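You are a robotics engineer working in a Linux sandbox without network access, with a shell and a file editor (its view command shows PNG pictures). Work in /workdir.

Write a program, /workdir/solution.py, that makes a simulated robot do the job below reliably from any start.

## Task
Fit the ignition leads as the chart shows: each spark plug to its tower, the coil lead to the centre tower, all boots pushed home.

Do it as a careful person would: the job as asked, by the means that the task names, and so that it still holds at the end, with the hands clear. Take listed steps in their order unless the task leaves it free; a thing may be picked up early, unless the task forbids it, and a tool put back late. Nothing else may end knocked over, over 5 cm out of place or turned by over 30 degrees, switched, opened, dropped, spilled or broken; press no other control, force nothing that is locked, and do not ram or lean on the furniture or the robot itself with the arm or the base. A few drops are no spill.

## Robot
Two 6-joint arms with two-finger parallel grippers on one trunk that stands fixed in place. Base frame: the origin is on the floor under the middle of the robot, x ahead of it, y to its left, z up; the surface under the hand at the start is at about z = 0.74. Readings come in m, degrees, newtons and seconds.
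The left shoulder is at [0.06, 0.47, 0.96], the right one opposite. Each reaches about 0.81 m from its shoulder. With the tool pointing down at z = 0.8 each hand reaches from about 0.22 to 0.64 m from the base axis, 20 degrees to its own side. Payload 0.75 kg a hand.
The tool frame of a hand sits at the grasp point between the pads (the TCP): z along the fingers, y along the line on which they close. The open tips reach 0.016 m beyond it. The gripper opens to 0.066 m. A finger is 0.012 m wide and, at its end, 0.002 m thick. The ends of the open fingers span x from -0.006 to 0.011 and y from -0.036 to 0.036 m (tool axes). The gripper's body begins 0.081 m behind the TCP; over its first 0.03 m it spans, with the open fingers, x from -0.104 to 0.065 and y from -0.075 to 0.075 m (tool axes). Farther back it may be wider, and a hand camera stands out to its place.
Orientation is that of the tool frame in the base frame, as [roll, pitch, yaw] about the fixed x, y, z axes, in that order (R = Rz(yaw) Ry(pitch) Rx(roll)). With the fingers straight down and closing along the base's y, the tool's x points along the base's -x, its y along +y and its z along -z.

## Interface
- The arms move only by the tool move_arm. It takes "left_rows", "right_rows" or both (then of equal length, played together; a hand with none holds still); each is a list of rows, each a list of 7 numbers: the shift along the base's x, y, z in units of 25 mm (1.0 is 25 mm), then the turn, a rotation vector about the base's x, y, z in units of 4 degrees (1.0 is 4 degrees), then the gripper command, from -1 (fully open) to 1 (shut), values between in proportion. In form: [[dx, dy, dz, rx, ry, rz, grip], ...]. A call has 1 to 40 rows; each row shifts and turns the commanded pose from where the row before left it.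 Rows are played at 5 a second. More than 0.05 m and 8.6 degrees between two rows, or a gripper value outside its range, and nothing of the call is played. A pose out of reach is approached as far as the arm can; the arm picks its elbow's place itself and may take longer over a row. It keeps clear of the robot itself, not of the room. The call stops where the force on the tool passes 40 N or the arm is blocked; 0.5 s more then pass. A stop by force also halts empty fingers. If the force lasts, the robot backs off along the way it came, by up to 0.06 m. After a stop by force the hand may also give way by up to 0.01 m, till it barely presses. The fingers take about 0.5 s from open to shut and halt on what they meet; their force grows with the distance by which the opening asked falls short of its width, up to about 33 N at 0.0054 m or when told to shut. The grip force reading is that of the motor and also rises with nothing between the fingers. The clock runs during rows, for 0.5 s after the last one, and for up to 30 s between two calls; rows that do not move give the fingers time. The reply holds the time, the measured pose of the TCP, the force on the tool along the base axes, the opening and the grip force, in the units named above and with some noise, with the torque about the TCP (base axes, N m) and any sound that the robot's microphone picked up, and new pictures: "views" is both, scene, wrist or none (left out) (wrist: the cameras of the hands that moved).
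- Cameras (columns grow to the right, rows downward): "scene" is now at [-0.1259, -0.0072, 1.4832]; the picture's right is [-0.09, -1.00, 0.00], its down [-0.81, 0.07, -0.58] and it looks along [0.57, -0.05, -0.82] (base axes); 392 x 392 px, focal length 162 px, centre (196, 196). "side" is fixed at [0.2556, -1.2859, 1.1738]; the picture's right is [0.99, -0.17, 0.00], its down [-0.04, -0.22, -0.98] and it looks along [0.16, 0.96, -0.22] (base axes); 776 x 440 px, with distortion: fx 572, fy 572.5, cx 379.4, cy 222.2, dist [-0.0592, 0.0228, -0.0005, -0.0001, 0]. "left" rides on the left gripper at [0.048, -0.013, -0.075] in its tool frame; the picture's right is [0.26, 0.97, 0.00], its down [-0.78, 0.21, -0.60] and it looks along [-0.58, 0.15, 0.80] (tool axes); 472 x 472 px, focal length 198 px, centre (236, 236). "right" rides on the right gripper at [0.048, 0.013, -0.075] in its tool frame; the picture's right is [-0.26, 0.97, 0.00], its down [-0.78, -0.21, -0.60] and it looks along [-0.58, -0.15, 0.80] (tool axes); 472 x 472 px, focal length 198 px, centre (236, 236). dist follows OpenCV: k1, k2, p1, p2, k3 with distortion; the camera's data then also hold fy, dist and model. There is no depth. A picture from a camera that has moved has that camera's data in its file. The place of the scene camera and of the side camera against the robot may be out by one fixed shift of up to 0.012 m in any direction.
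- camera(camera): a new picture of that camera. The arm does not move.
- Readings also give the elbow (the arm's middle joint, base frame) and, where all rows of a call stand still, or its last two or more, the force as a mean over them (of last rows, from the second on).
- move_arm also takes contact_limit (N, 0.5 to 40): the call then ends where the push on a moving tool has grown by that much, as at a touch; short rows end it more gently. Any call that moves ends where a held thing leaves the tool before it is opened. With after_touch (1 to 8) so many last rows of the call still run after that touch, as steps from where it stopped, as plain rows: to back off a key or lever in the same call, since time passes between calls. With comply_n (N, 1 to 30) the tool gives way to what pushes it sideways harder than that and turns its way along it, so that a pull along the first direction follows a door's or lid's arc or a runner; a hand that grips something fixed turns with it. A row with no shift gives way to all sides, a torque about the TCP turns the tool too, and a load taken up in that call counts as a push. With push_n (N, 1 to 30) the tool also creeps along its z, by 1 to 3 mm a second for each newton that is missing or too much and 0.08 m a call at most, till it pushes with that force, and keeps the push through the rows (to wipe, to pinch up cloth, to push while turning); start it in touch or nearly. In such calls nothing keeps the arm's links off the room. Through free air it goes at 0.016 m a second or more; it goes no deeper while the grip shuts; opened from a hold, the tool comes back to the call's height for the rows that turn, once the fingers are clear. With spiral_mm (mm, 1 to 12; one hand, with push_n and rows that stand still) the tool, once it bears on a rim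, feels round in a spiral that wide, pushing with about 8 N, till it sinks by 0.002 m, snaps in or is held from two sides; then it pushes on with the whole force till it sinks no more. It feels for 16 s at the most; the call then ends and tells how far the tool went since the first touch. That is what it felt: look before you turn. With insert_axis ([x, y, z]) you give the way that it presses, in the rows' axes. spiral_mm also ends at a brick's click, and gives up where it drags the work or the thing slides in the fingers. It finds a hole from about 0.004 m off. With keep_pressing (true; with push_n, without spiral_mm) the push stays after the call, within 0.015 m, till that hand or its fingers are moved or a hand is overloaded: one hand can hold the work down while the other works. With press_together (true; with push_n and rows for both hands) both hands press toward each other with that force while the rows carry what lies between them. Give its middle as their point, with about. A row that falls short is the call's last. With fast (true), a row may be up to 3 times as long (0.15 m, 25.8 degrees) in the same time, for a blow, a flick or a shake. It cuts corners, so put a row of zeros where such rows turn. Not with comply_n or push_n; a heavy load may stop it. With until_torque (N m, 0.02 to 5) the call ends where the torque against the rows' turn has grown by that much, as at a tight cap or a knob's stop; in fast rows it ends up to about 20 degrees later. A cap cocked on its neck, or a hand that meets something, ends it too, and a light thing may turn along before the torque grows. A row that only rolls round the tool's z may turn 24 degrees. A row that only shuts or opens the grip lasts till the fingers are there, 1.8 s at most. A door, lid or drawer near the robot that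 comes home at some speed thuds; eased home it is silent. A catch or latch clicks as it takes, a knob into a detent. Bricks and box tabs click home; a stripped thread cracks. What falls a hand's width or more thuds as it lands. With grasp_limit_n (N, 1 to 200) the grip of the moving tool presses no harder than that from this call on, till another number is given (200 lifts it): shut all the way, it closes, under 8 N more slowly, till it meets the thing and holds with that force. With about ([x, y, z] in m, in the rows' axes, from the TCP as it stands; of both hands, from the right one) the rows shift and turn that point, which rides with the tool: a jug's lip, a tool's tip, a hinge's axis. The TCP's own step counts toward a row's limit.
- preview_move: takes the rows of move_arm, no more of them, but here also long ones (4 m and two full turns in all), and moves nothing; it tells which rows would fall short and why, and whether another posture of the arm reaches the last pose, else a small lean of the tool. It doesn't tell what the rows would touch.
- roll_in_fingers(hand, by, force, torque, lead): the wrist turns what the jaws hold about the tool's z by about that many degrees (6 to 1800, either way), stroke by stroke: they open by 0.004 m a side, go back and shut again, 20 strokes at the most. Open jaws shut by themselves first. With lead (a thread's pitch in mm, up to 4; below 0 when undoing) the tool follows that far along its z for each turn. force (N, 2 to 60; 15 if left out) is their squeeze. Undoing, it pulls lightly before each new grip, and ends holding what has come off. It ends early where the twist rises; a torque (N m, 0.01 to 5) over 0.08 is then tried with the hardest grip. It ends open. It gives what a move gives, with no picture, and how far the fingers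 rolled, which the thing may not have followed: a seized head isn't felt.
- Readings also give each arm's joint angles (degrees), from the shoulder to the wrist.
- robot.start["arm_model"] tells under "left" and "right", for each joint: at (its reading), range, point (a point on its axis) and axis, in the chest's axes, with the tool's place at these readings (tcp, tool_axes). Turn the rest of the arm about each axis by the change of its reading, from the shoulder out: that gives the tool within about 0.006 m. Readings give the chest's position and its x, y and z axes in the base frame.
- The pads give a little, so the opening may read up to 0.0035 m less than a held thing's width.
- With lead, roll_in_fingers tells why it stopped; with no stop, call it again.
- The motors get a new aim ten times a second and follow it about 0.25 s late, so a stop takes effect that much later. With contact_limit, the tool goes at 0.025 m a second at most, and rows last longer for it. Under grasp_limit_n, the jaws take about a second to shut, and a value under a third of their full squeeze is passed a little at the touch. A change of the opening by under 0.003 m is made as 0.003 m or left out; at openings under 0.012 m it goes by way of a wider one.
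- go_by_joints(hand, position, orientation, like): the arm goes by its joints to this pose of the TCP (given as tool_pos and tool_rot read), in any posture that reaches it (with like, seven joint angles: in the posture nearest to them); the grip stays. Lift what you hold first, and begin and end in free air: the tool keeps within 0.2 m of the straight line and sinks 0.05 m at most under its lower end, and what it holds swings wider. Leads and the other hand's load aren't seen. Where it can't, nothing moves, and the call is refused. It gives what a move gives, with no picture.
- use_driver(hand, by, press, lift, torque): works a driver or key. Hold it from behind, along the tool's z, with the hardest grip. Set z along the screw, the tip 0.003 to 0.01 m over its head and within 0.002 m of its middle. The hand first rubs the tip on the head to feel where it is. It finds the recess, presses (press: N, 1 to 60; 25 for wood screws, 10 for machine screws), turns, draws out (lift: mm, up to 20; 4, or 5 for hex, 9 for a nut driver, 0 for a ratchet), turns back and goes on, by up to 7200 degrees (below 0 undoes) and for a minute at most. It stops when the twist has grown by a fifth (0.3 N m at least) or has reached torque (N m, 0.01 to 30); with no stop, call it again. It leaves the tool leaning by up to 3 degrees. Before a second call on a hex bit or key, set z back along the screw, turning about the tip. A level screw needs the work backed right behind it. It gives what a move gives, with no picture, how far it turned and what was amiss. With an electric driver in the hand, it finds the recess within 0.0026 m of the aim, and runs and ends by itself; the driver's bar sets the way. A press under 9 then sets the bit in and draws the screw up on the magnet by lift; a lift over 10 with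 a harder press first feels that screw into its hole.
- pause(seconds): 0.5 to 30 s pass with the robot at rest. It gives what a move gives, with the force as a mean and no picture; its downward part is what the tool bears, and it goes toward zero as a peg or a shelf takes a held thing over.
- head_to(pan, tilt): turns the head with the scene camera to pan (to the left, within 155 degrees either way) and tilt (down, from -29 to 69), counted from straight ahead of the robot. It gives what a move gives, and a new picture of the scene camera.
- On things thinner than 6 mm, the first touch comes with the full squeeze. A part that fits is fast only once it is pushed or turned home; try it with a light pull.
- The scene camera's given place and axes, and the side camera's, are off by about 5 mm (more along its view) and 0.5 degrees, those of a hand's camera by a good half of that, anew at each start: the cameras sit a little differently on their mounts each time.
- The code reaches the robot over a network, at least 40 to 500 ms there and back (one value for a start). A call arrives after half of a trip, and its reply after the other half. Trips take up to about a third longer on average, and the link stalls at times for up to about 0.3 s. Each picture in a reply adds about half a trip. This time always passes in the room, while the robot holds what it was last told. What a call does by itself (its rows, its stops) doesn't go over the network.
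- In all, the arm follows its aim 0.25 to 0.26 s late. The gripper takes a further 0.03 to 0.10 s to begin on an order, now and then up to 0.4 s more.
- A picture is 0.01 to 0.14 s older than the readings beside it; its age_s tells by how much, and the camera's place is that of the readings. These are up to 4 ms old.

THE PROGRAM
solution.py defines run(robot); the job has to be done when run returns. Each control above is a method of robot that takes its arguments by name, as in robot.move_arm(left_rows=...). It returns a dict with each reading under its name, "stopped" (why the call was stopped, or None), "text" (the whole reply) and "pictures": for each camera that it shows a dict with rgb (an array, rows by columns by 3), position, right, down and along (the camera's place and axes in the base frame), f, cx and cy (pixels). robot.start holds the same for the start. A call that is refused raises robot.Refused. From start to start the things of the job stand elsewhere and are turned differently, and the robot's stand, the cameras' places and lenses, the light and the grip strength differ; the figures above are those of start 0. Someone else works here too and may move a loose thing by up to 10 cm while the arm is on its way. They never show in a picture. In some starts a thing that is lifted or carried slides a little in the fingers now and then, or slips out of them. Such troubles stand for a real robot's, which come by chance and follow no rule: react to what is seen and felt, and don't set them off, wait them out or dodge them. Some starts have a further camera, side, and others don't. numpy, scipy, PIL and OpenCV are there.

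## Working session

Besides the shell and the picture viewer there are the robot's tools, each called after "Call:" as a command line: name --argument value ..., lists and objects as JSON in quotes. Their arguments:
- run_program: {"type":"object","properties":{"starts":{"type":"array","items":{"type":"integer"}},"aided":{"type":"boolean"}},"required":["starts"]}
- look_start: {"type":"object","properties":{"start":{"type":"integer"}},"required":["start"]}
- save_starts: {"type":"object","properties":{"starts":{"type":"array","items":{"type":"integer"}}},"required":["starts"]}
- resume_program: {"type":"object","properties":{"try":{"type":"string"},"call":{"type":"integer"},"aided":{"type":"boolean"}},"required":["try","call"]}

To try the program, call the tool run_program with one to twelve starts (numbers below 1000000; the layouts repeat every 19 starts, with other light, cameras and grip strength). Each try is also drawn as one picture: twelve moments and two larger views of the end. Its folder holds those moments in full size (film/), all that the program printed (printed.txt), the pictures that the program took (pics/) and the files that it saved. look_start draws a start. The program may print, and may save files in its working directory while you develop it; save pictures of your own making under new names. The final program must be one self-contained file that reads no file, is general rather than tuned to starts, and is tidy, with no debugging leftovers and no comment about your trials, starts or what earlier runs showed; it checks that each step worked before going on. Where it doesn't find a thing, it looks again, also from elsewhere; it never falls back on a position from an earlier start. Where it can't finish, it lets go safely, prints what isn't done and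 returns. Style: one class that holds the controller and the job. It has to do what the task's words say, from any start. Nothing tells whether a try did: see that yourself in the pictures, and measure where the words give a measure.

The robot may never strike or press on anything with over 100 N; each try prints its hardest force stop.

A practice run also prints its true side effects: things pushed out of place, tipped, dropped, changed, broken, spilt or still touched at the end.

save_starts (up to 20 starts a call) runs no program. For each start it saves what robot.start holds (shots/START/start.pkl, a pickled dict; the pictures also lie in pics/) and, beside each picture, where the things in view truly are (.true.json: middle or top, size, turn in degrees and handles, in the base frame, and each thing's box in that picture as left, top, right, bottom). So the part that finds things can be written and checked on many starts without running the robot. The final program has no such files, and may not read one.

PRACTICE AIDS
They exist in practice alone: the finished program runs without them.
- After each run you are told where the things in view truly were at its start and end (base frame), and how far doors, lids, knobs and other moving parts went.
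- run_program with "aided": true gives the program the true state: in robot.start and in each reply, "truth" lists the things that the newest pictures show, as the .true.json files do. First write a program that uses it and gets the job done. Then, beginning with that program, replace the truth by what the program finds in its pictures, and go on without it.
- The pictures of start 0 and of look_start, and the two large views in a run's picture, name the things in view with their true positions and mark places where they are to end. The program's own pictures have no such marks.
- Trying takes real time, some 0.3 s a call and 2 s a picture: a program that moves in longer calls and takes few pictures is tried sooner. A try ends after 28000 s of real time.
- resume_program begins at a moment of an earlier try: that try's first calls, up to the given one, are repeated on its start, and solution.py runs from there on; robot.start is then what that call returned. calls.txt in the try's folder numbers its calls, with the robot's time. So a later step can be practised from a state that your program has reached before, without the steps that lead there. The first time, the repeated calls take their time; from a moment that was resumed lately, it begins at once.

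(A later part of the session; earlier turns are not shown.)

```bash
cd /workdir && wc -l src/*.py && cat src/a_head.py && cat src/m_motion.py
```

```text
   72 src/a_head.py
  196 src/b_geom.py
  154 src/c_pictures.py
  206 src/d_parts.py
   83 src/e_cables.py
   58 src/f_chart.py
  187 src/g_plan.py
  239 src/m_motion.py
  334 src/n_job.py
 1529 total
"""Fits the ignition leads of a bench engine: plugs to towers as its chart shows, the coil lead to the centre."""
from contextlib import suppress
from itertools import combinations, product
from types import SimpleNamespace as Record

import cv2
import numpy as np
from numpy.linalg import norm
from scipy import ndimage
from scipy.optimize import least_squares, linear_sum_assignment
from scipy.spatial import cKDTree
from scipy.spatial.transform import Rotation

HANDS = ("left", "right")
SIDE = {"left": 1.0, "right": -1.0}
OTHER = {"left": "right", "right": "left"}
X, Y, Z = np.eye(3)

# The robot. Lengths are in metres and angles in degrees, but joint values are in radians.
JOINTS = [0, 1, 3, 4, 5, 6]
JOINT_PLAY = np.radians([0.12, 1.1, 0.45, 0.12, 0.25, 0.12])  # half the band in which friction holds a joint
JOINT_STIFFNESS = np.degrees([3.0, 4.0, 4.2, 0.9, 2.9, 0.9])  # N m a radian
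FULL_OPENING, WRIST_REACH = 0.066, 0.585
POINTING_DOWN = np.diag([-1.0, 1.0, -1.0])
# Sections of a finger, as (z, least x, greatest x, inner y, outer y), with y counted from its pad.
FINGER = np.array([(17, -3, 8, 0, 2), (-5, -11, 13, 0, 10), (-40, -25, 21, 1, 25), (-55, -30, 25, 3, 38),
                   (-78, -30, 19, 3, 42)]) / 1000
# Boxes, as least and greatest x, y and z in millimetres: the gripper's rail, two cameras and wrist, and the stand.
GRIPPER = [(-28, 18, -75, 75, -102, -75), (15, 65, -26, 26, -97, -72), (-112, -25, -23, 23, -142, -93),
           (-32, 32, -32, 32, -215, -100)]
STAND = (-300, 170, -620, 620, 780, 835)

# The parts.
TOWER_RING = 0.033
PLUG_PITCH, PLUG_RISE, CHART_LEAN = 0.09, 25, 30
# Round parts as (depth behind the tip or mouth, radius).
SHAPES = {"black": np.array([(0, 9), (44, 9), (56, 4.5)]) / 1000,
          "red": np.array([(0, 10.5), (28.5, 10.5), (40.5, 4.5)]) / 1000,
          "plug": np.array([(6, 3.7), (10, 5.25), (29, 5.25)]) / 1000,
          "coil": np.array([(0, 14), (25, 14), (30, 5)]) / 1000,
          "cable": np.array([(0, 3.5)]) / 1000}
# The head's plate, block and cover, from the bench under the middle of the plug tips.
HEAD = [(33, 160, -207, 207, 0, 7), (49, 141, -181, 181, 0, 86), (56, 134, -173, 173, 86, 132)]
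# The plates of distributor and coil and the distributor's bracket, from the bench under the centre tower's tip.
PLATES = [(42, 137, -51, 51, 0, 7), (48, 130, -190, -100, 0, 7), (55, 120, -25, 25, 0, 60)]
LEAD_LENGTH, COIL_LEAD_LENGTH, CABLE_RADIUS = 0.495, 0.29, 0.0035

# The job.
HAND_FOR = {"black": "left", "red": "right"}
GRASP_DEPTH = {"black": 0.03, "red": 0.025, "cable": 0.0}  # behind the mouth
HOME_DEPTH = {"black": 0.031, "red": 0.016}  # of the mouth past the tip of its plug or tower
HOVER, TRAVEL_HEIGHT = 0.045, 0.29
STAGE_ONE = 18
AIMS = np.array([(0, 0), (0, 3), (0, -3), (3, 0), (-3, 0), (0, 6), (0, -6)]) / 1000  # tried in turn, as (left, up)
FAIR_COST, MOST_COST = 4.0, 9.0  # of a grasp or a push that is good enough, and that is still worth trying
TOWER_ORDER = (1, -1), (-1, -1), (1, 1), (0, 0), (-1, 1)  # as (left, up): no boot then bars the way to a later one


def mirrored(*stations):
    return [(station, np.multiply(station, [1, -1, 1, -1, 1, -1])) for station in stations]


# Where the hands look from. The tour is varied enough to calibrate the arms; the overview keeps above fitted leads.
TOUR = mirrored((0.33, 0.17, 0.30, -15, 5, 0), (0.38, 0.14, 0.24, -15, -12, -8), (0.33, 0.14, 0.20, -10, 15, -10),
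                (0.32, 0.20, 0.21, 35, 10, 0), (0.37, 0.30, 0.19, 20, -10, 10), (0.42, 0.36, 0.22, -15, -12, 0),
                (0.40, 0.38, 0.20, -65, 10, 0), (0.30, 0.30, 0.22, -30, 15, 0))
CLOSE_UP = [((0.43, 0.22, 0.19, -20, -15, 0), (0.45, -0.28, 0.19, 35, 0, 0)),
            ((0.38, 0.18, 0.12, 0, 10, -10), (0.45, -0.22, 0.18, 0, 10, 0)),
            ((0.37, 0.05, 0.13, -10, 12, -20), (0.48, -0.22, 0.20, 0, -10, 15)),
            ((0.42, 0.07, 0.19, -30, -5, -15), (0.44, -0.19, 0.19, -25, 5, 0))]
OVERVIEW = mirrored((0.28, 0.33, 0.29, -15, 0, 0), (0.38, 0.35, 0.29, -15, -28, 0), (0.36, 0.14, 0.29, -10, -28, -8),
                    (0.27, 0.14, 0.29, -10, 0, -8), (0.215, 0.13, 0.17, -15, 30, 0), (0.23, 0.31, 0.17, -25, 28, 0))


class Setback(Exception):
    """A step did not work as it should."""


class Stopped(Setback):
    """A move ended at a touch."""


class LeadFitter:
    """The controller of both arms, and the job."""

    def __init__(self, robot):
        self.robot = robot
        self.reading = robot.start
        self.arms = {hand: self.make_arm(hand) for hand in HANDS}
        self.table = 0.74
        self.snapped = False
        self.lay_at = {}

    # ------------------------------------------------------------------------------------------- moving

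    def make_arm(self, hand):
        model, chest = self.reading["arm_model"][hand], np.array(self.reading["chest position"])
        arm = Record(
            axes=unit(np.array(model["axis"])[JOINTS]), points=np.array(model["point"])[JOINTS] + chest,
            rest=np.radians(model["at"])[JOINTS], ranges=np.radians(np.array(model["range"])[JOINTS] + [2, -2]),
            tool=(np.array(model["tcp"]) + chest, Rotation.from_matrix(np.transpose(model["tool_axes"])).as_matrix()),
            side=SIDE[hand], errors=np.zeros(12), white=np.float32(128), grip=-1.0, way=np.zeros(6), bias=np.zeros(6),
            held=None, way_out=[], failed=[])
        arm.limits, arm.q = arm.ranges, self.read_joints(hand, arm)
        arm.goal, arm.command = arm.q.copy(), forward(arm, arm.q)[:2]
        return arm

    def read_joints(self, hand, arm):
        """The joint readings, sharpened by the finer reading of the tool's place."""
        q = np.radians(self.reading[hand + "_joint angles"])[JOINTS]
        place, _, jacobian, _ = forward(arm, q)
        linear = jacobian[:3]
        gain = linear.T @ np.linalg.inv(linear @ linear.T + 0.02 * np.eye(3))
        return q + gain @ (self.reading[hand + "_tool_pos"] - place)

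    def note(self, reply):
        self.reading = reply
        self.snapped |= "snap" in reply["text"]
        for hand, arm in self.arms.items():
            arm.q = self.read_joints(hand, arm)
        return reply

    def pose(self, hand):
        """The tool's true place and orientation."""
        arm = self.arms[hand]
        return forward(arm, arm.q + arm.errors[:6])[:2]

    def opening(self, hand):
        return self.reading[hand + "_opening"]

    def solve(self, hand, pose, near=None):
        """The joint readings at which the tool truly has a pose, or None."""
        arm = self.arms[hand]
        q = inverse(arm, pose, (arm.q if near is None else near) + arm.errors[:6])
        return None if q is None else q - arm.errors[:6]

    def joint_path(self, hand, poses, step):
        """Joint readings along straight lines through poses, row by row."""
        last, q, path = self.pose(hand), self.arms[hand].q, []
        for pose in poses:
            span = max(norm(pose[0] - last[0]) / step, norm(spin_between(last[1], pose[1])) / np.radians(6))
            count = max(1, int(np.ceil(span)))
            for k in range(1, count + 1):
                q = self.solve(hand, between(last, pose, k / count), q)
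                if q is None:
                    raise Setback(f"the {hand} hand cannot reach {np.round(pose[0], 2)}")
                path.append(q)
            last = pose
        return path

    def play(self, commands, **options):
        """Sends joint commands, a list for each hand that moves, as rows."""
        count = max(map(len, commands.values()))
        rows = {hand: [] for hand in commands}
        for k in range(count):
            ends = {hand: forward(self.arms[hand], qs[min(k, len(qs) - 1)])[:2] for hand, qs in commands.items()}
            steps = {hand: np.r_[(end[0] - self.arms[hand].command[0]) / 0.025,
                                 np.degrees(spin_between(self.arms[hand].command[1], end[1])) / 4]
                     for hand, end in ends.items()}
            parts = int(max(max(norm(step[:3]), norm(step[3:])) for step in steps.values()) / 1.98) + 1
            for hand, step in steps.items():
                rows[hand] += [[*map(float, step / parts), self.arms[hand].grip]] * parts
                self.arms[hand].command = ends[hand]
        total = len(next(iter(rows.values())))
        for first in range(0, total, 40):
            self.note(self.robot.move_arm(**{hand + "_rows": part[first:first + 40] for hand, part in rows.items()},
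                                          **options))
            if self.reading["stopped"]:
                for hand in rows:
                    arm = self.arms[hand]
                    arm.command, arm.goal = forward(arm, arm.q)[:2], arm.q.copy()
                    arm.way = np.zeros(6)
                raise Stopped(self.reading["stopped"])

    def follow(self, paths, learn=True, **options):
        """Runs along joint paths, with each command leading its joint by the friction that holds it back."""
        commands = {}
        for hand, path in paths.items():
            arm, last, commands[hand] = self.arms[hand], self.arms[hand].q, []
            for q in path:
                moved = np.abs(q - last) > np.radians(0.04)
                arm.way = np.where(moved, np.sign(q - last), arm.way)
                last = np.where(moved, q, last)
                commands[hand].append(q + arm.bias + arm.way * JOINT_PLAY)
            arm.goal = path[-1]
        self.play(commands, **options)
        for hand in paths if learn and "out of reach" not in self.reading["text"] else ():
            arm = self.arms[hand]
            arm.bias += np.clip(arm.goal - arm.q, -0.02, 0.02)

    def move(self, step=0.03, learn=True, gently=False, **routes):
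        """Takes each named hand through its list of true poses; gently, only as far as a touch."""
        paths = {hand: self.joint_path(hand, poses, step) for hand, poses in routes.items()}
        self.follow(paths, learn, **({"contact_limit": 16} if gently else {}))

    def lean(self, hand, pose, force=np.zeros(3)):
        """Commands a pose, and on top of it the give of the joints under a push with a force."""
        arm = self.arms[hand]
        arm.goal = self.joint_path(hand, [pose], 0.03)[-1]
        give = forward(arm, arm.q)[2][:3].T @ force / JOINT_STIFFNESS
        self.play({hand: [arm.goal + arm.bias + arm.way * JOINT_PLAY + give]})

    def travel(self, **routes):
        """Takes each named hand out from where it is, across over everything, and through its list of true poses."""
        for hand, poses in routes.items():
            arm = self.arms[hand]
            leaving, arm.way_out = arm.way_out or [self.pose(hand)], []
            start, end = (within_reach(arm, raised(pose, self.table + TRAVEL_HEIGHT)) for pose in (leaving[-1], poses[0]))
            postures = [q for pose in (start, end) for q in [posture(arm, pose)] if q is not None] or [arm.q]
            halfway = (start[0] + end[0]) / 2, forward(arm, np.mean(postures, 0))[1]
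            routes[hand] = [*(within_reach(arm, pose) for pose in (*leaving, start, halfway, end)), *poses]
        self.move(step=0.04, **routes)

    def withdraw(self, *hands):
        """Takes the named hands up and to their own sides, clear of the work."""
        self.travel(**{hand: [(np.array([0.28, 0.33 * SIDE[hand], self.table + TRAVEL_HEIGHT]), leaning(-15 * SIDE[hand], 0))]
                       for hand in hands})

    def set_fingers(self, **openings):
        """Opens each named hand to a width; zero shuts it with the whole force."""
        for hand, width in openings.items():
            self.arms[hand].grip = float(np.clip(1 - 2 * width / FULL_OPENING, -1, 1))
        self.stand_still(openings, rows=2)

    def stand_still(self, hands, rows=1, **options):
        still = {hand + "_rows": [[0.0] * 6 + [self.arms[hand].grip]] * rows for hand in hands}
        self.note(self.robot.move_arm(**still, **options))

    # ------------------------------------------------------------------------------------------ looking

    def look(self, *hands):
        """Pictures from the cameras of the named hands at rest, with their true poses."""
        self.stand_still(hands, views="wrist")
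        views = []
        for hand in hands:
            picture = self.reading["pictures"][hand]
            axes = Rotation.from_matrix(np.column_stack([picture["right"], picture["down"], picture["along"]]))
            views.append(Record(hand=hand, q=self.arms[hand].q, opening=self.opening(hand), rgb=picture["rgb"],
                                f=picture["f"], centre=np.array([picture["cx"], picture["cy"]]) - 0.5, features=None,
                                postures={name: arm.q for name, arm in self.arms.items()},
                                read_place=np.array(picture["position"]), read_axes=axes.as_matrix()))
            self.place_view(views[-1])
        return views

    def place_view(self, view):
        arm = self.arms[view.hand]
        view.place, view.axes = camera_pose(arm, view, arm.errors)
        view.tool = forward(arm, view.q + arm.errors[:6])[:2]
        solids = {hand: arm_solids(own, view.postures[hand] + own.errors[:6]) for hand, own in self.arms.items()}
        view.free = clear_of_fingers(view) * clear_of(view, solids[OTHER[view.hand]] + solids[view.hand][:1])
        view.evidence = {}
        view.colour = view.rgb.astype(np.float32) / arm.white

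    def calibrate(self, views):
        """Finds the errors of the joint readings and camera mounts that make the views agree, and the table's height."""
        for view in views:
            view.features = view.features or find_features(view)
        spread = np.tile(np.r_[[0.05] * 6, [0.003] * 3, [0.005] * 3], 2)
        errors = np.concatenate([self.arms[hand].errors for hand in HANDS])
        for tolerance, scales in ((12, (12, 4, 1.5)), (0.8, (0.4,)))[int(errors.any()):]:
            pairs = [(i, j, *match_features(views[i], views[j], tolerance))
                     for i, j in combinations(range(len(views)), 2)]
            pairs = [pair for pair in pairs if len(pair[2]) >= 8]
            if len(pairs) < len(views):
                raise Setback("the pictures have too little in common to calibrate the arms")
            first, second = (np.concatenate([np.full(len(pair[2]), pair[k]) for pair in pairs]) for k in (0, 1))
            lines_a, lines_b = (np.concatenate([pair[k] for pair in pairs]) for k in (2, 3))

            def matched_rays(trial):
                poses = [camera_pose(self.arms[v.hand], v, trial.reshape(2, 12)[HANDS.index(v.hand)]) for v in views]
                places, axes = map(np.array, zip(*poses))
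                return (places[first], np.einsum("nij,nj->ni", axes[first], lines_a),
                        places[second], np.einsum("nij,nj->ni", axes[second], lines_b))

            def misses(trial, scale):
                start_a, along_a, start_b, along_b = matched_rays(trial)
                pixels = epipolar_errors(start_b - start_a, along_a, along_b) * views[0].f
                return np.r_[np.sign(pixels) * np.sqrt(np.log1p((pixels / scale) ** 2)), trial / spread]

            for scale in scales:
                errors = least_squares(misses, errors, x_scale=spread, args=(scale,), max_nfev=12, ftol=1e-5).x
            for arm, own in zip(self.arms.values(), errors.reshape(2, 12)):
                arm.errors, arm.limits = own, np.clip(arm.ranges + own[:6, None], arm.ranges[:, :1], arm.ranges[:, 1:])
            for view in views:
                self.place_view(view)
        start_a, along_a, start_b, along_b = matched_rays(errors)
        points, apart, reach = meeting_points(start_a, along_a, start_b, along_b)
        sure = (apart < 0.0006) & (reach > 0.05) & (reach < 0.45) & ((along_a * along_b).sum(1) < 0.97)
        heights = points[sure & (np.abs(points[:, 2] - self.table) < 0.03), 2]
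        for width in (0.01, 0.003, 0.0015, 0.001, 0.001, 0.001):
            self.table = np.average(heights, weights=np.exp(-0.5 * ((heights - self.table) / width) ** 2) + 1e-12)
        return points[sure]

    def balance_colours(self, views):
        """Takes the bench top as each camera's neutral grey."""
        bench = box_points((0.29, -0.45, self.table), (0.46, 0.45, self.table + 0.005), 0.01)
        for hand, arm in self.arms.items():
            shades = [sample(view.rgb, pixels)[sample(view.free, pixels) > 0.99]
                      for view in views if view.hand == hand for pixels in [project(view, bench)]]
            arm.white = np.median(np.concatenate(shades), 0).astype(np.float32)
        for view in views:
            self.place_view(view)

    def look_from(self, stations):
        """Pictures from both hands at stations: x, y, height over the bench, heading, tilt and roll for each hand."""
        views = []
        for station in stations:
            self.move(step=0.04, **{hand: [(np.array([x, y, self.table + height]), leaning(*lean))]
                                    for hand, (x, y, height, *lean) in zip(HANDS, station)})
            views += self.look(*HANDS)
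        return views
```

```bash
cd /workdir && cat src/n_job.py
```

```text
    def survey(self):
        """Calibrates the arms, finds the plugs and towers, and reads from the chart which belong together."""
        views = self.look_from(TOUR)
        self.calibrate(views)
        self.balance_colours(views)
        views += self.look_from(CLOSE_UP)
        bench_points = self.calibrate(views)
        cap, ways = find_cap(views), read_chart(views)
        row = cap and find_plug_row(views, cap)
        if not row or ways is None:
            raise Setback("the cap, the plugs or the chart are not seen")
        plugs = fit_parts(views, [part_at("plug", tip, row.axis) for tip in row.tips], (0.004, 0.003, 0.002, 0.001))
        self.rig = model_rig(plugs, cap, self.table, bench_points)
        ring = (cap.ring - cap.centre) @ frame_along(-cap.axis)[:, 1:]
        jobs = {(0, 0): Record(name="the coil lead", sockets={"red": part_at("tower", cap.centre, cap.axis)})}
        for number, (plug, way) in enumerate(zip(plugs, ways), 1):
            tower = part_at("tower", cap.ring[(ring @ way).argmax()], cap.axis)
            jobs[tuple(way)] = Record(name=f"the lead of plug {number}", sockets={"red": tower, "black": plug})
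        self.jobs = [jobs[way] for way in TOWER_ORDER]
        for job in self.jobs:
            job.boots = {}

    def take_stock(self):
        """Looks over the bench for the loose boots, and traces the cables between all boots."""
        self.withdraw(*HANDS)
        self.set_fingers(left=FULL_OPENING, right=FULL_OPENING)
        self.views, ends = self.look_from(OVERVIEW), {}
        low, high = self.rig.head + [-0.3, -0.62, -0.12], self.rig.head + [0.16, 0.5, 0.22]
        for kind in HAND_FOR:
            seated = [job.boots[kind] for job in self.jobs if kind in job.boots]
            loose = [boot for boot in find_boots(self.views, self.rig, kind, low, high)
                     if clearance(map(boot_solid, seated), core(boot)).min() > 0.003]
            ends[kind] = (seated + loose)[:sum(kind in job.sockets for job in self.jobs)]
        blacks, reds = ends["black"] + [self.rig.coil], ends["red"]
        known = [(k, j) for job in self.jobs for k, black in enumerate(blacks) for j, red in enumerate(reds)
                 if red is job.boots.get("red") and black is (job.boots.get("black") if "black" in job.sockets else self.rig.coil)]
        self.leads = join_ends(self.views, self.rig, blacks, reds, known)

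    # ----------------------------------------------------------------------------------------- planning

    def obstacles(self, lead, socket=None):
        """Everything that a hand should keep clear of while it works on a lead, or pushes it onto a socket."""
        points = self.rig.skin
        if socket:
            points = points[clearance([rod(socket.tip + 0.01 * socket.axis, socket.tip - 0.035 * socket.axis, 0.01)],
                                      points) > 0]
        return [obstacle(points, 0, 10), obstacle(self.rig.stand_skin, 0.018, 10),
                *(lead_obstacles(other) for other in self.leads if other is not lead)]

    def front(self, margin=0.07):
        """How near the robot a hand or a lead must be to rise past the leads that are fitted."""
        arcs = [lead.course[:, 0].min() for lead in self.leads if is_fitted(lead)]
        return max(min(arcs) - margin, 0.245) if arcs else 1.0

    def plan_push(self, lead, held, socket):
        return cheapest(self.arms[HAND_FOR[held.kind]], pushes_of(self.rig, held, socket), self.obstacles(lead, socket))

    def plan_fitting_grasp(self, lead, kind, socket):
        """The best grasp of a lead's boot from which it can be pushed onto a socket; None if there is none."""
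        pushes = {slant: self.plan_push(lead, held_at(kind, slant), socket) for slant in range(50, 76, 5)}
        slant_costs = {slant: push.cost + abs(slant - 57) / 50 for slant, push in pushes.items() if push}
        arm, front = self.arms[HAND_FOR[kind]], 1.0 if from_coil(lead) else self.front()
        grasps = grasps_of(self.rig, arm, lead.ends[kind], slant_costs, (0, -12, 12), outward(lead, kind), front)
        return cheapest(arm, grasps, self.obstacles(lead))

    def plan_dragging_grasp(self, lead, kind):
        """The best grasp of a lead's boot, or of the cable near it, for moving it; None if there is none."""
        course, boot = lead.course[::1 if kind == "black" else -1], lead.ends[kind]
        parts = [(0, boot)] + [(2.5 + k / 6, part_at("cable", course[k], course[k - 1] - course[k + 1]))
                               for k in range(3, 25, 3)]
        grasps = (grasp for cost, part in parts for grasp in grasps_of(
            self.rig, self.arms[HAND_FOR[kind]], part, {slant: cost + abs(slant - 75) / 60 for slant in (35, 55, 75, 95, 120)},
            (0, -20, 20, -40, 40, 180, 145, -145), outward(lead, kind), self.front()))
        return cheapest(self.arms[HAND_FOR[kind]], grasps, self.obstacles(lead))

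    # ----------------------------------------------------------------------------------------- handling

    def pick(self, grasps):
        """Takes hold with each named hand, after a last look whether the boot is still where it was seen."""
        self.travel(**{hand: grasp.poses[:1:-1] for hand, grasp in grasps.items()})
        parts = {hand: grasp.part for hand, grasp in grasps.items()}
        for hand, grasp in grasps.items():
            self.arms[hand].way_out = grasp.poses[2:]
            self.arms[hand].failed.append(grasp.poses[0])
        for view in self.look(*grasps):
            part = parts[view.hand]
            if part.kind != "cable":
                near = fit_parts([view], [part], (0.005, 0.003, 0.002), spread=(0.002, 4))[0]
                if near.found < 0.4 and near.seen > 20:
                    raise Setback(f"a {part.kind} boot is no longer where it was seen")
                parts[view.hand] = near
        self.set_fingers(**{hand: grasp.opening for hand, grasp in grasps.items()})
        poses = {hand: grasp_pose(self.rig, parts[hand], grasp)[0] for hand, grasp in grasps.items()}
        for distance in (0.028, 0.014, 0):
            self.move(step=0.01, learn=distance > 0, gently=distance < 0.02,
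                      **{hand: [backed(pose, distance)] for hand, pose in poses.items()})
        self.set_fingers(**dict.fromkeys(grasps, 0))
        for hand, part in parts.items():
            self.arms[hand].held = in_tool(part, self.pose(hand))
        self.check_holds()

    def holds(self, hand):
        held = self.arms[hand].held
        return held is not None and radius(held) * 0.9 - 0.001 < self.opening(hand) < 2 * radius(held) + 0.003

    def check_holds(self):
        for hand, arm in self.arms.items():
            if arm.held and not self.holds(hand):
                raise Setback(f"the {hand} hand has no good hold of its {arm.held.kind} part")

    def carry(self, step=0.03, learn=True, **routes):
        """Moves hands that hold something, and checks that they still do."""
        self.move(step=step, learn=learn, **routes)
        self.check_holds()

    def held_part(self, hand):
        return in_room(self.arms[hand].held, self.pose(hand))

    def release(self, *hands, front=1.0):
        """Lets go, and backs off along the fingers; the way on leads toward the robot as far as front."""
        self.set_fingers(**{hand: 2 * radius(self.arms[hand].held) + 0.007 for hand in hands})
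        for hand in hands:
            self.arms[hand].held, self.arms[hand].way_out = None, way_out(self.rig, self.pose(hand), front)[2:]
        self.move(step=0.015, **{hand: [within_reach(self.arms[hand], self.arms[hand].way_out[0])] for hand in hands})

    def set_down(self, *hands):
        """Lowers the held parts till they lie on the bench or on what is there, and lets go."""
        for hand in hands:
            (place, R), part = self.pose(hand), self.held_part(hand)
            gap = min(part.tip[2], rear(part)[2]) - radius(part) - self.table - 0.002
            with suppress(Stopped):
                self.move(step=0.015, learn=False, gently=True, **{hand: [raised((place - gap * Z, R), self.table + 0.018)]})
        self.release(*hands, front=self.front())

    def drag(self, lead, kind, grasp, spot):
        """Moves one end of a lead over the bench, till its boot lies at a spot."""
        hand, way, behind = HAND_FOR[kind], outward(lead, kind), norm(grasp.part.tip - lead.ends[kind].tip)
        self.pick({hand: grasp})
        height = self.table + 0.045 + behind / 3
        start = raised(backed(self.pose(hand), 0.02), height)
        end = tool_for(self.arms[hand].held, spot + (SHAPES[kind][1, 0] / 2 - behind) * way, way)
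        across = np.array([end[0][0], start[0][1], start[0][2]]), between(start, end, 0.5)[1]
        self.carry(step=0.02, **{hand: [start, across, raised(end, height)]})
        self.set_down(hand)

    def span(self):
        """The way from the rear of the held red boot to that of the black one."""
        return rear(self.held_part("left")) - rear(self.held_part("right"))

    def tug(self):
        """Draws the held boots apart till the cable holds them back, as it must if they are of one lead."""
        starts, across, first = {hand: self.pose(hand) for hand in HANDS}, unit(self.span()), norm(self.span())
        for span in np.r_[np.arange(LEAD_LENGTH - 0.015, LEAD_LENGTH + 0.03, 0.005)]:
            self.carry(step=0.02, learn=False, **{hand: [(place + SIDE[hand] * (span - first) / 2 * across, R)]
                                                  for hand, (place, R) in starts.items()})
            if span - norm(self.span()) > 0.009 and span > first + 0.008:
                return
        raise Setback("the two boots are not of one lead")

    def stretched(self, centre):
        """The poses of both hands when they hold a lead across, a little slack."""
        return {hand: tool_for(arm.held, centre + arm.side * (LEAD_LENGTH / 2 - 0.015 + SHAPES[arm.held.kind][-1, 0]) * Y,
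                               arm.side * Y) for hand, arm in self.arms.items()}

    def lift_lead(self):
        """Lifts a lead by both boots, and raises it past the plugs and past the leads that are fitted."""
        low = self.table + 0.05
        self.carry(step=0.02, **{hand: [raised(backed(self.pose(hand), 0.025), low)] for hand in HANDS})
        self.tug()
        centre = rear(self.held_part("right")) + self.span() / 2
        front = min(self.front(0.035), centre[0], self.rig.head[0] - 0.11)
        stages = [self.stretched(np.array(place)) for place in (
            (front, centre[1], low), (front, centre[1], low + 0.08), (front, self.rig.centre, self.table + 0.24))]
        self.carry(**{hand: [stage[hand] for stage in stages] for hand in HANDS})

    def depth(self, hand, socket):
        """How far the held boot's mouth is past the tip of a plug or tower."""
        return (socket.tip - self.held_part(hand).tip) @ socket.axis

    def press(self, hand, socket, roll, most):
        """Presses the held boot along a socket with a force that grows where it sticks, till it snaps or slides.

        Gives the depth at which it first needed a firm push, or None if it never did.
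        """
        arm, force, stuck_at, self.snapped = self.arms[hand], 0.0, None, False
        depth, last_depth = self.depth(hand, socket), HOME_DEPTH[arm.held.kind] + 0.005
        try:
            while force <= most and depth < last_depth and not self.snapped:
                self.lean(hand, pushing_pose(arm.held, socket, depth + 0.003, roll), -force * socket.axis)
                advance, depth = self.depth(hand, socket) - depth, self.depth(hand, socket)
                force += 3 if advance < 0.0012 and not self.snapped else 0
                if force > 7 and stuck_at is None:
                    stuck_at = depth
                    if depth < HOME_DEPTH[arm.held.kind] / 4:
                        break
            if self.snapped:
                self.lean(hand, pushing_pose(arm.held, socket, depth + 0.003, roll), -min(force, 15) * socket.axis)
        except Setback as setback:
            print(setback)
        arm.way = np.zeros(6)
        self.lean(hand, self.pose(hand))
        return stuck_at

    def press_from_behind(self, hand, socket, roll):
        """Lets go of a boot that is part of the way on, takes the cable right behind it, and presses with more force."""
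        arm = self.arms[hand]
        kind, axis = arm.held.kind, arm.held.axis
        behind = part_at(kind, [0.003, 0, 0.008] + (SHAPES[kind][-1, 0] + 0.005) * axis, axis)
        self.set_fingers(**{hand: 2 * radius(behind) + 0.005})
        for depth in HOME_DEPTH[kind] - np.array([0.016, 0.012, 0.009]):
            self.move(step=0.01, **{hand: [pushing_pose(behind, socket, depth, roll)]})
        arm.held = behind
        self.set_fingers(**{hand: 0})
        self.press(hand, socket, roll, 30)

    def push_home(self, job, kind, roll):
        """Pushes the held boot onto its socket till it snaps; where it meets the rim, it aims a little aside."""
        hand, socket, home = HAND_FOR[kind], job.sockets[kind], HOME_DEPTH[kind]
        arm = self.arms[hand]
        for aside in AIMS:
            seen = refit_held(self.look(hand)[0], arm.held)
            arm.held = seen if seen.found > 0.3 else arm.held
            aim = part_at(socket.kind, socket.tip + frame_along(-socket.axis)[:, 1:] @ aside, socket.axis)
            for depth in (-0.017, -0.011, -0.006):
                self.carry(step=0.008, **{hand: [pushing_pose(arm.held, aim, depth, roll)]})
            stuck_at = self.press(hand, aim, roll, STAGE_ONE)
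            if self.snapped or stuck_at is not None and home / 4 <= stuck_at < home:
                break
            self.carry(step=0.01, **{hand: [pushing_pose(arm.held, aim, -0.025, roll)]})
        else:
            raise Setback(f"the {kind} boot of {job.name} does not go on")
        if not self.snapped:
            self.press_from_behind(hand, socket, roll)
        job.boots[kind] = part_at(kind, socket.tip - home * socket.axis, -socket.axis, fixed=True)
        self.release(hand)
        if not self.snapped:
            print(f"the {kind} boot of {job.name} did not snap home")

    def fit(self, job, lead, grasps):
        """Takes a lead by its loose boots, brings them before their sockets, and pushes them home."""
        self.pick({HAND_FOR[kind]: grasp for kind, grasp in grasps.items()})
        rolls, routes = {}, {}
        for kind in grasps:
            hand, far = HAND_FOR[kind], [socket for other, socket in job.sockets.items() if other != kind]
            self.lay_at[hand] = far[0].tip[1] + 0.36 * SIDE[hand] if far else self.rig.coil.tip[1] + 0.02, outward(lead, kind)
        for kind in grasps:
            hand = HAND_FOR[kind]
            push = self.plan_push(lead, self.arms[hand].held, job.sockets[kind])
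            if not push:
                raise Setback(f"the {kind} boot is held so that it cannot be pushed home")
            rolls[kind], routes[hand] = push.roll, push.poses[:-3:-1]
        if len(grasps) == 2:
            self.lift_lead()
        else:
            start, end = raised(self.pose(hand), self.table + 0.06), routes[hand][0]
            sideways = tool_for(self.arms[hand].held, np.array([0.37, start[0][1] / 2 + end[0][1] / 2, end[0][2]]), Y)
            self.carry(**{hand: [start, sideways]})
        self.carry(**{hand: route[:1] for hand, route in routes.items()})
        self.carry(step=0.015, **{hand: route[1:] for hand, route in routes.items()})
        for kind, roll in rolls.items():
            self.push_home(job, kind, roll)
            self.withdraw(HAND_FOR[kind])

    # ------------------------------------------------------------------------------------------ the job

    def lay_handy(self, lead, kind, order, most_cost):
        """Moves one end of a lead to where it is easier to take; tells whether there was a grasp for that."""
        grasp = self.plan_dragging_grasp(lead, kind)
        if not grasp or grasp.cost > most_cost:
            return False
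        far = lead.course[-1 if kind == "black" else 0]
        length = 0 if from_coil(lead) else 0.3 if any(end.fixed for end in lead.ends.values()) else LEAD_LENGTH + 0.01
        above = [other for other in order if other is not lead and lies_over(other, lead)]
        below = [other for other in self.leads if other is not lead and not any(other is upper for upper in above)]
        spot = free_spot(self.rig, lead.ends[kind], far[1] + SIDE[HAND_FOR[kind]] * length, above, below)
        self.drag(lead, kind, grasp, spot)
        return True

    def advance(self, job):
        """Does the next thing toward a job: fits a lead, or lays one of its ends handy."""
        loose = top_down([lead for lead in self.leads if not any(end.fixed for end in lead.ends.values())])
        begun = [self.rig.coil] if "black" not in job.sockets else job.boots.values()
        own = [lead for lead in self.leads if any(end is boot for end in lead.ends.values() for boot in begun)]
        for lead in own or loose:
            if len(lead.ends) == 2:
                grasps = {kind: self.plan_fitting_grasp(lead, kind, socket)
                          for kind, socket in job.sockets.items() if kind not in job.boots}
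                costs = {kind: grasp.cost if grasp else MOST_COST + 2 for kind, grasp in grasps.items()}
                for kind in sorted(costs, key=costs.get, reverse=True):
                    if costs[kind] > FAIR_COST and self.lay_handy(lead, kind, loose, costs[kind] - 2):
                        return
                if all(grasps.values()):
                    return self.fit(job, lead, grasps)
        raise Setback(f"nothing that is seen can be taken for {job.name}")

    def put_down(self):
        """Lays what the hands still hold on the bench before the rig."""
        empty = [hand for hand, arm in self.arms.items() if arm.held and not self.holds(hand)]
        if empty:
            self.release(*empty, front=self.front())
            self.withdraw(*empty)
        hands = [hand for hand, arm in self.arms.items() if arm.held]
        if any(self.pose(hand)[0][2] > self.table + 0.085 for hand in hands):
            self.bring_down(hands)
        if hands:
            self.set_down(*hands)

    def bring_down(self, hands):
        """Brings held boots from the air to just over the bench, by the front of the leads that are fitted."""
        lane, low = self.rig.head[0] + self.rig.edge + 0.05, self.table + 0.055
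        front = min(self.front(0.035), lane)
        places = (lane, self.table + 0.24), (front, self.table + 0.2), (front, low), (lane, low)
        if len(hands) == 2:
            stages = [self.stretched(np.array([x, self.rig.centre, z])) for x, z in places]
        else:
            (hand,), (y, way) = hands, self.lay_at[hands[0]]
            stages = [{hand: tool_for(self.arms[hand].held, np.array([x, y, z]), way)} for x, z in places]
        starts = {hand: self.held_part(hand) for hand in hands}
        self.move(step=0.015, **{hand: [(self.pose(hand)[0] - 0.03 * starts[hand].axis, self.pose(hand)[1])] for hand in hands})
        self.move(**{hand: [within_reach(self.arms[hand], stage[hand]) for stage in stages] for hand in hands})

    def run(self):
        self.survey()
        for _ in range(14):
            try:
                self.put_down()
                self.take_stock()
                undone = [job for job in self.jobs if len(job.boots) < len(job.sockets)]
                if not undone:
                    return
                self.advance(undone[0])
            except Setback as setback:
                print(setback)
```

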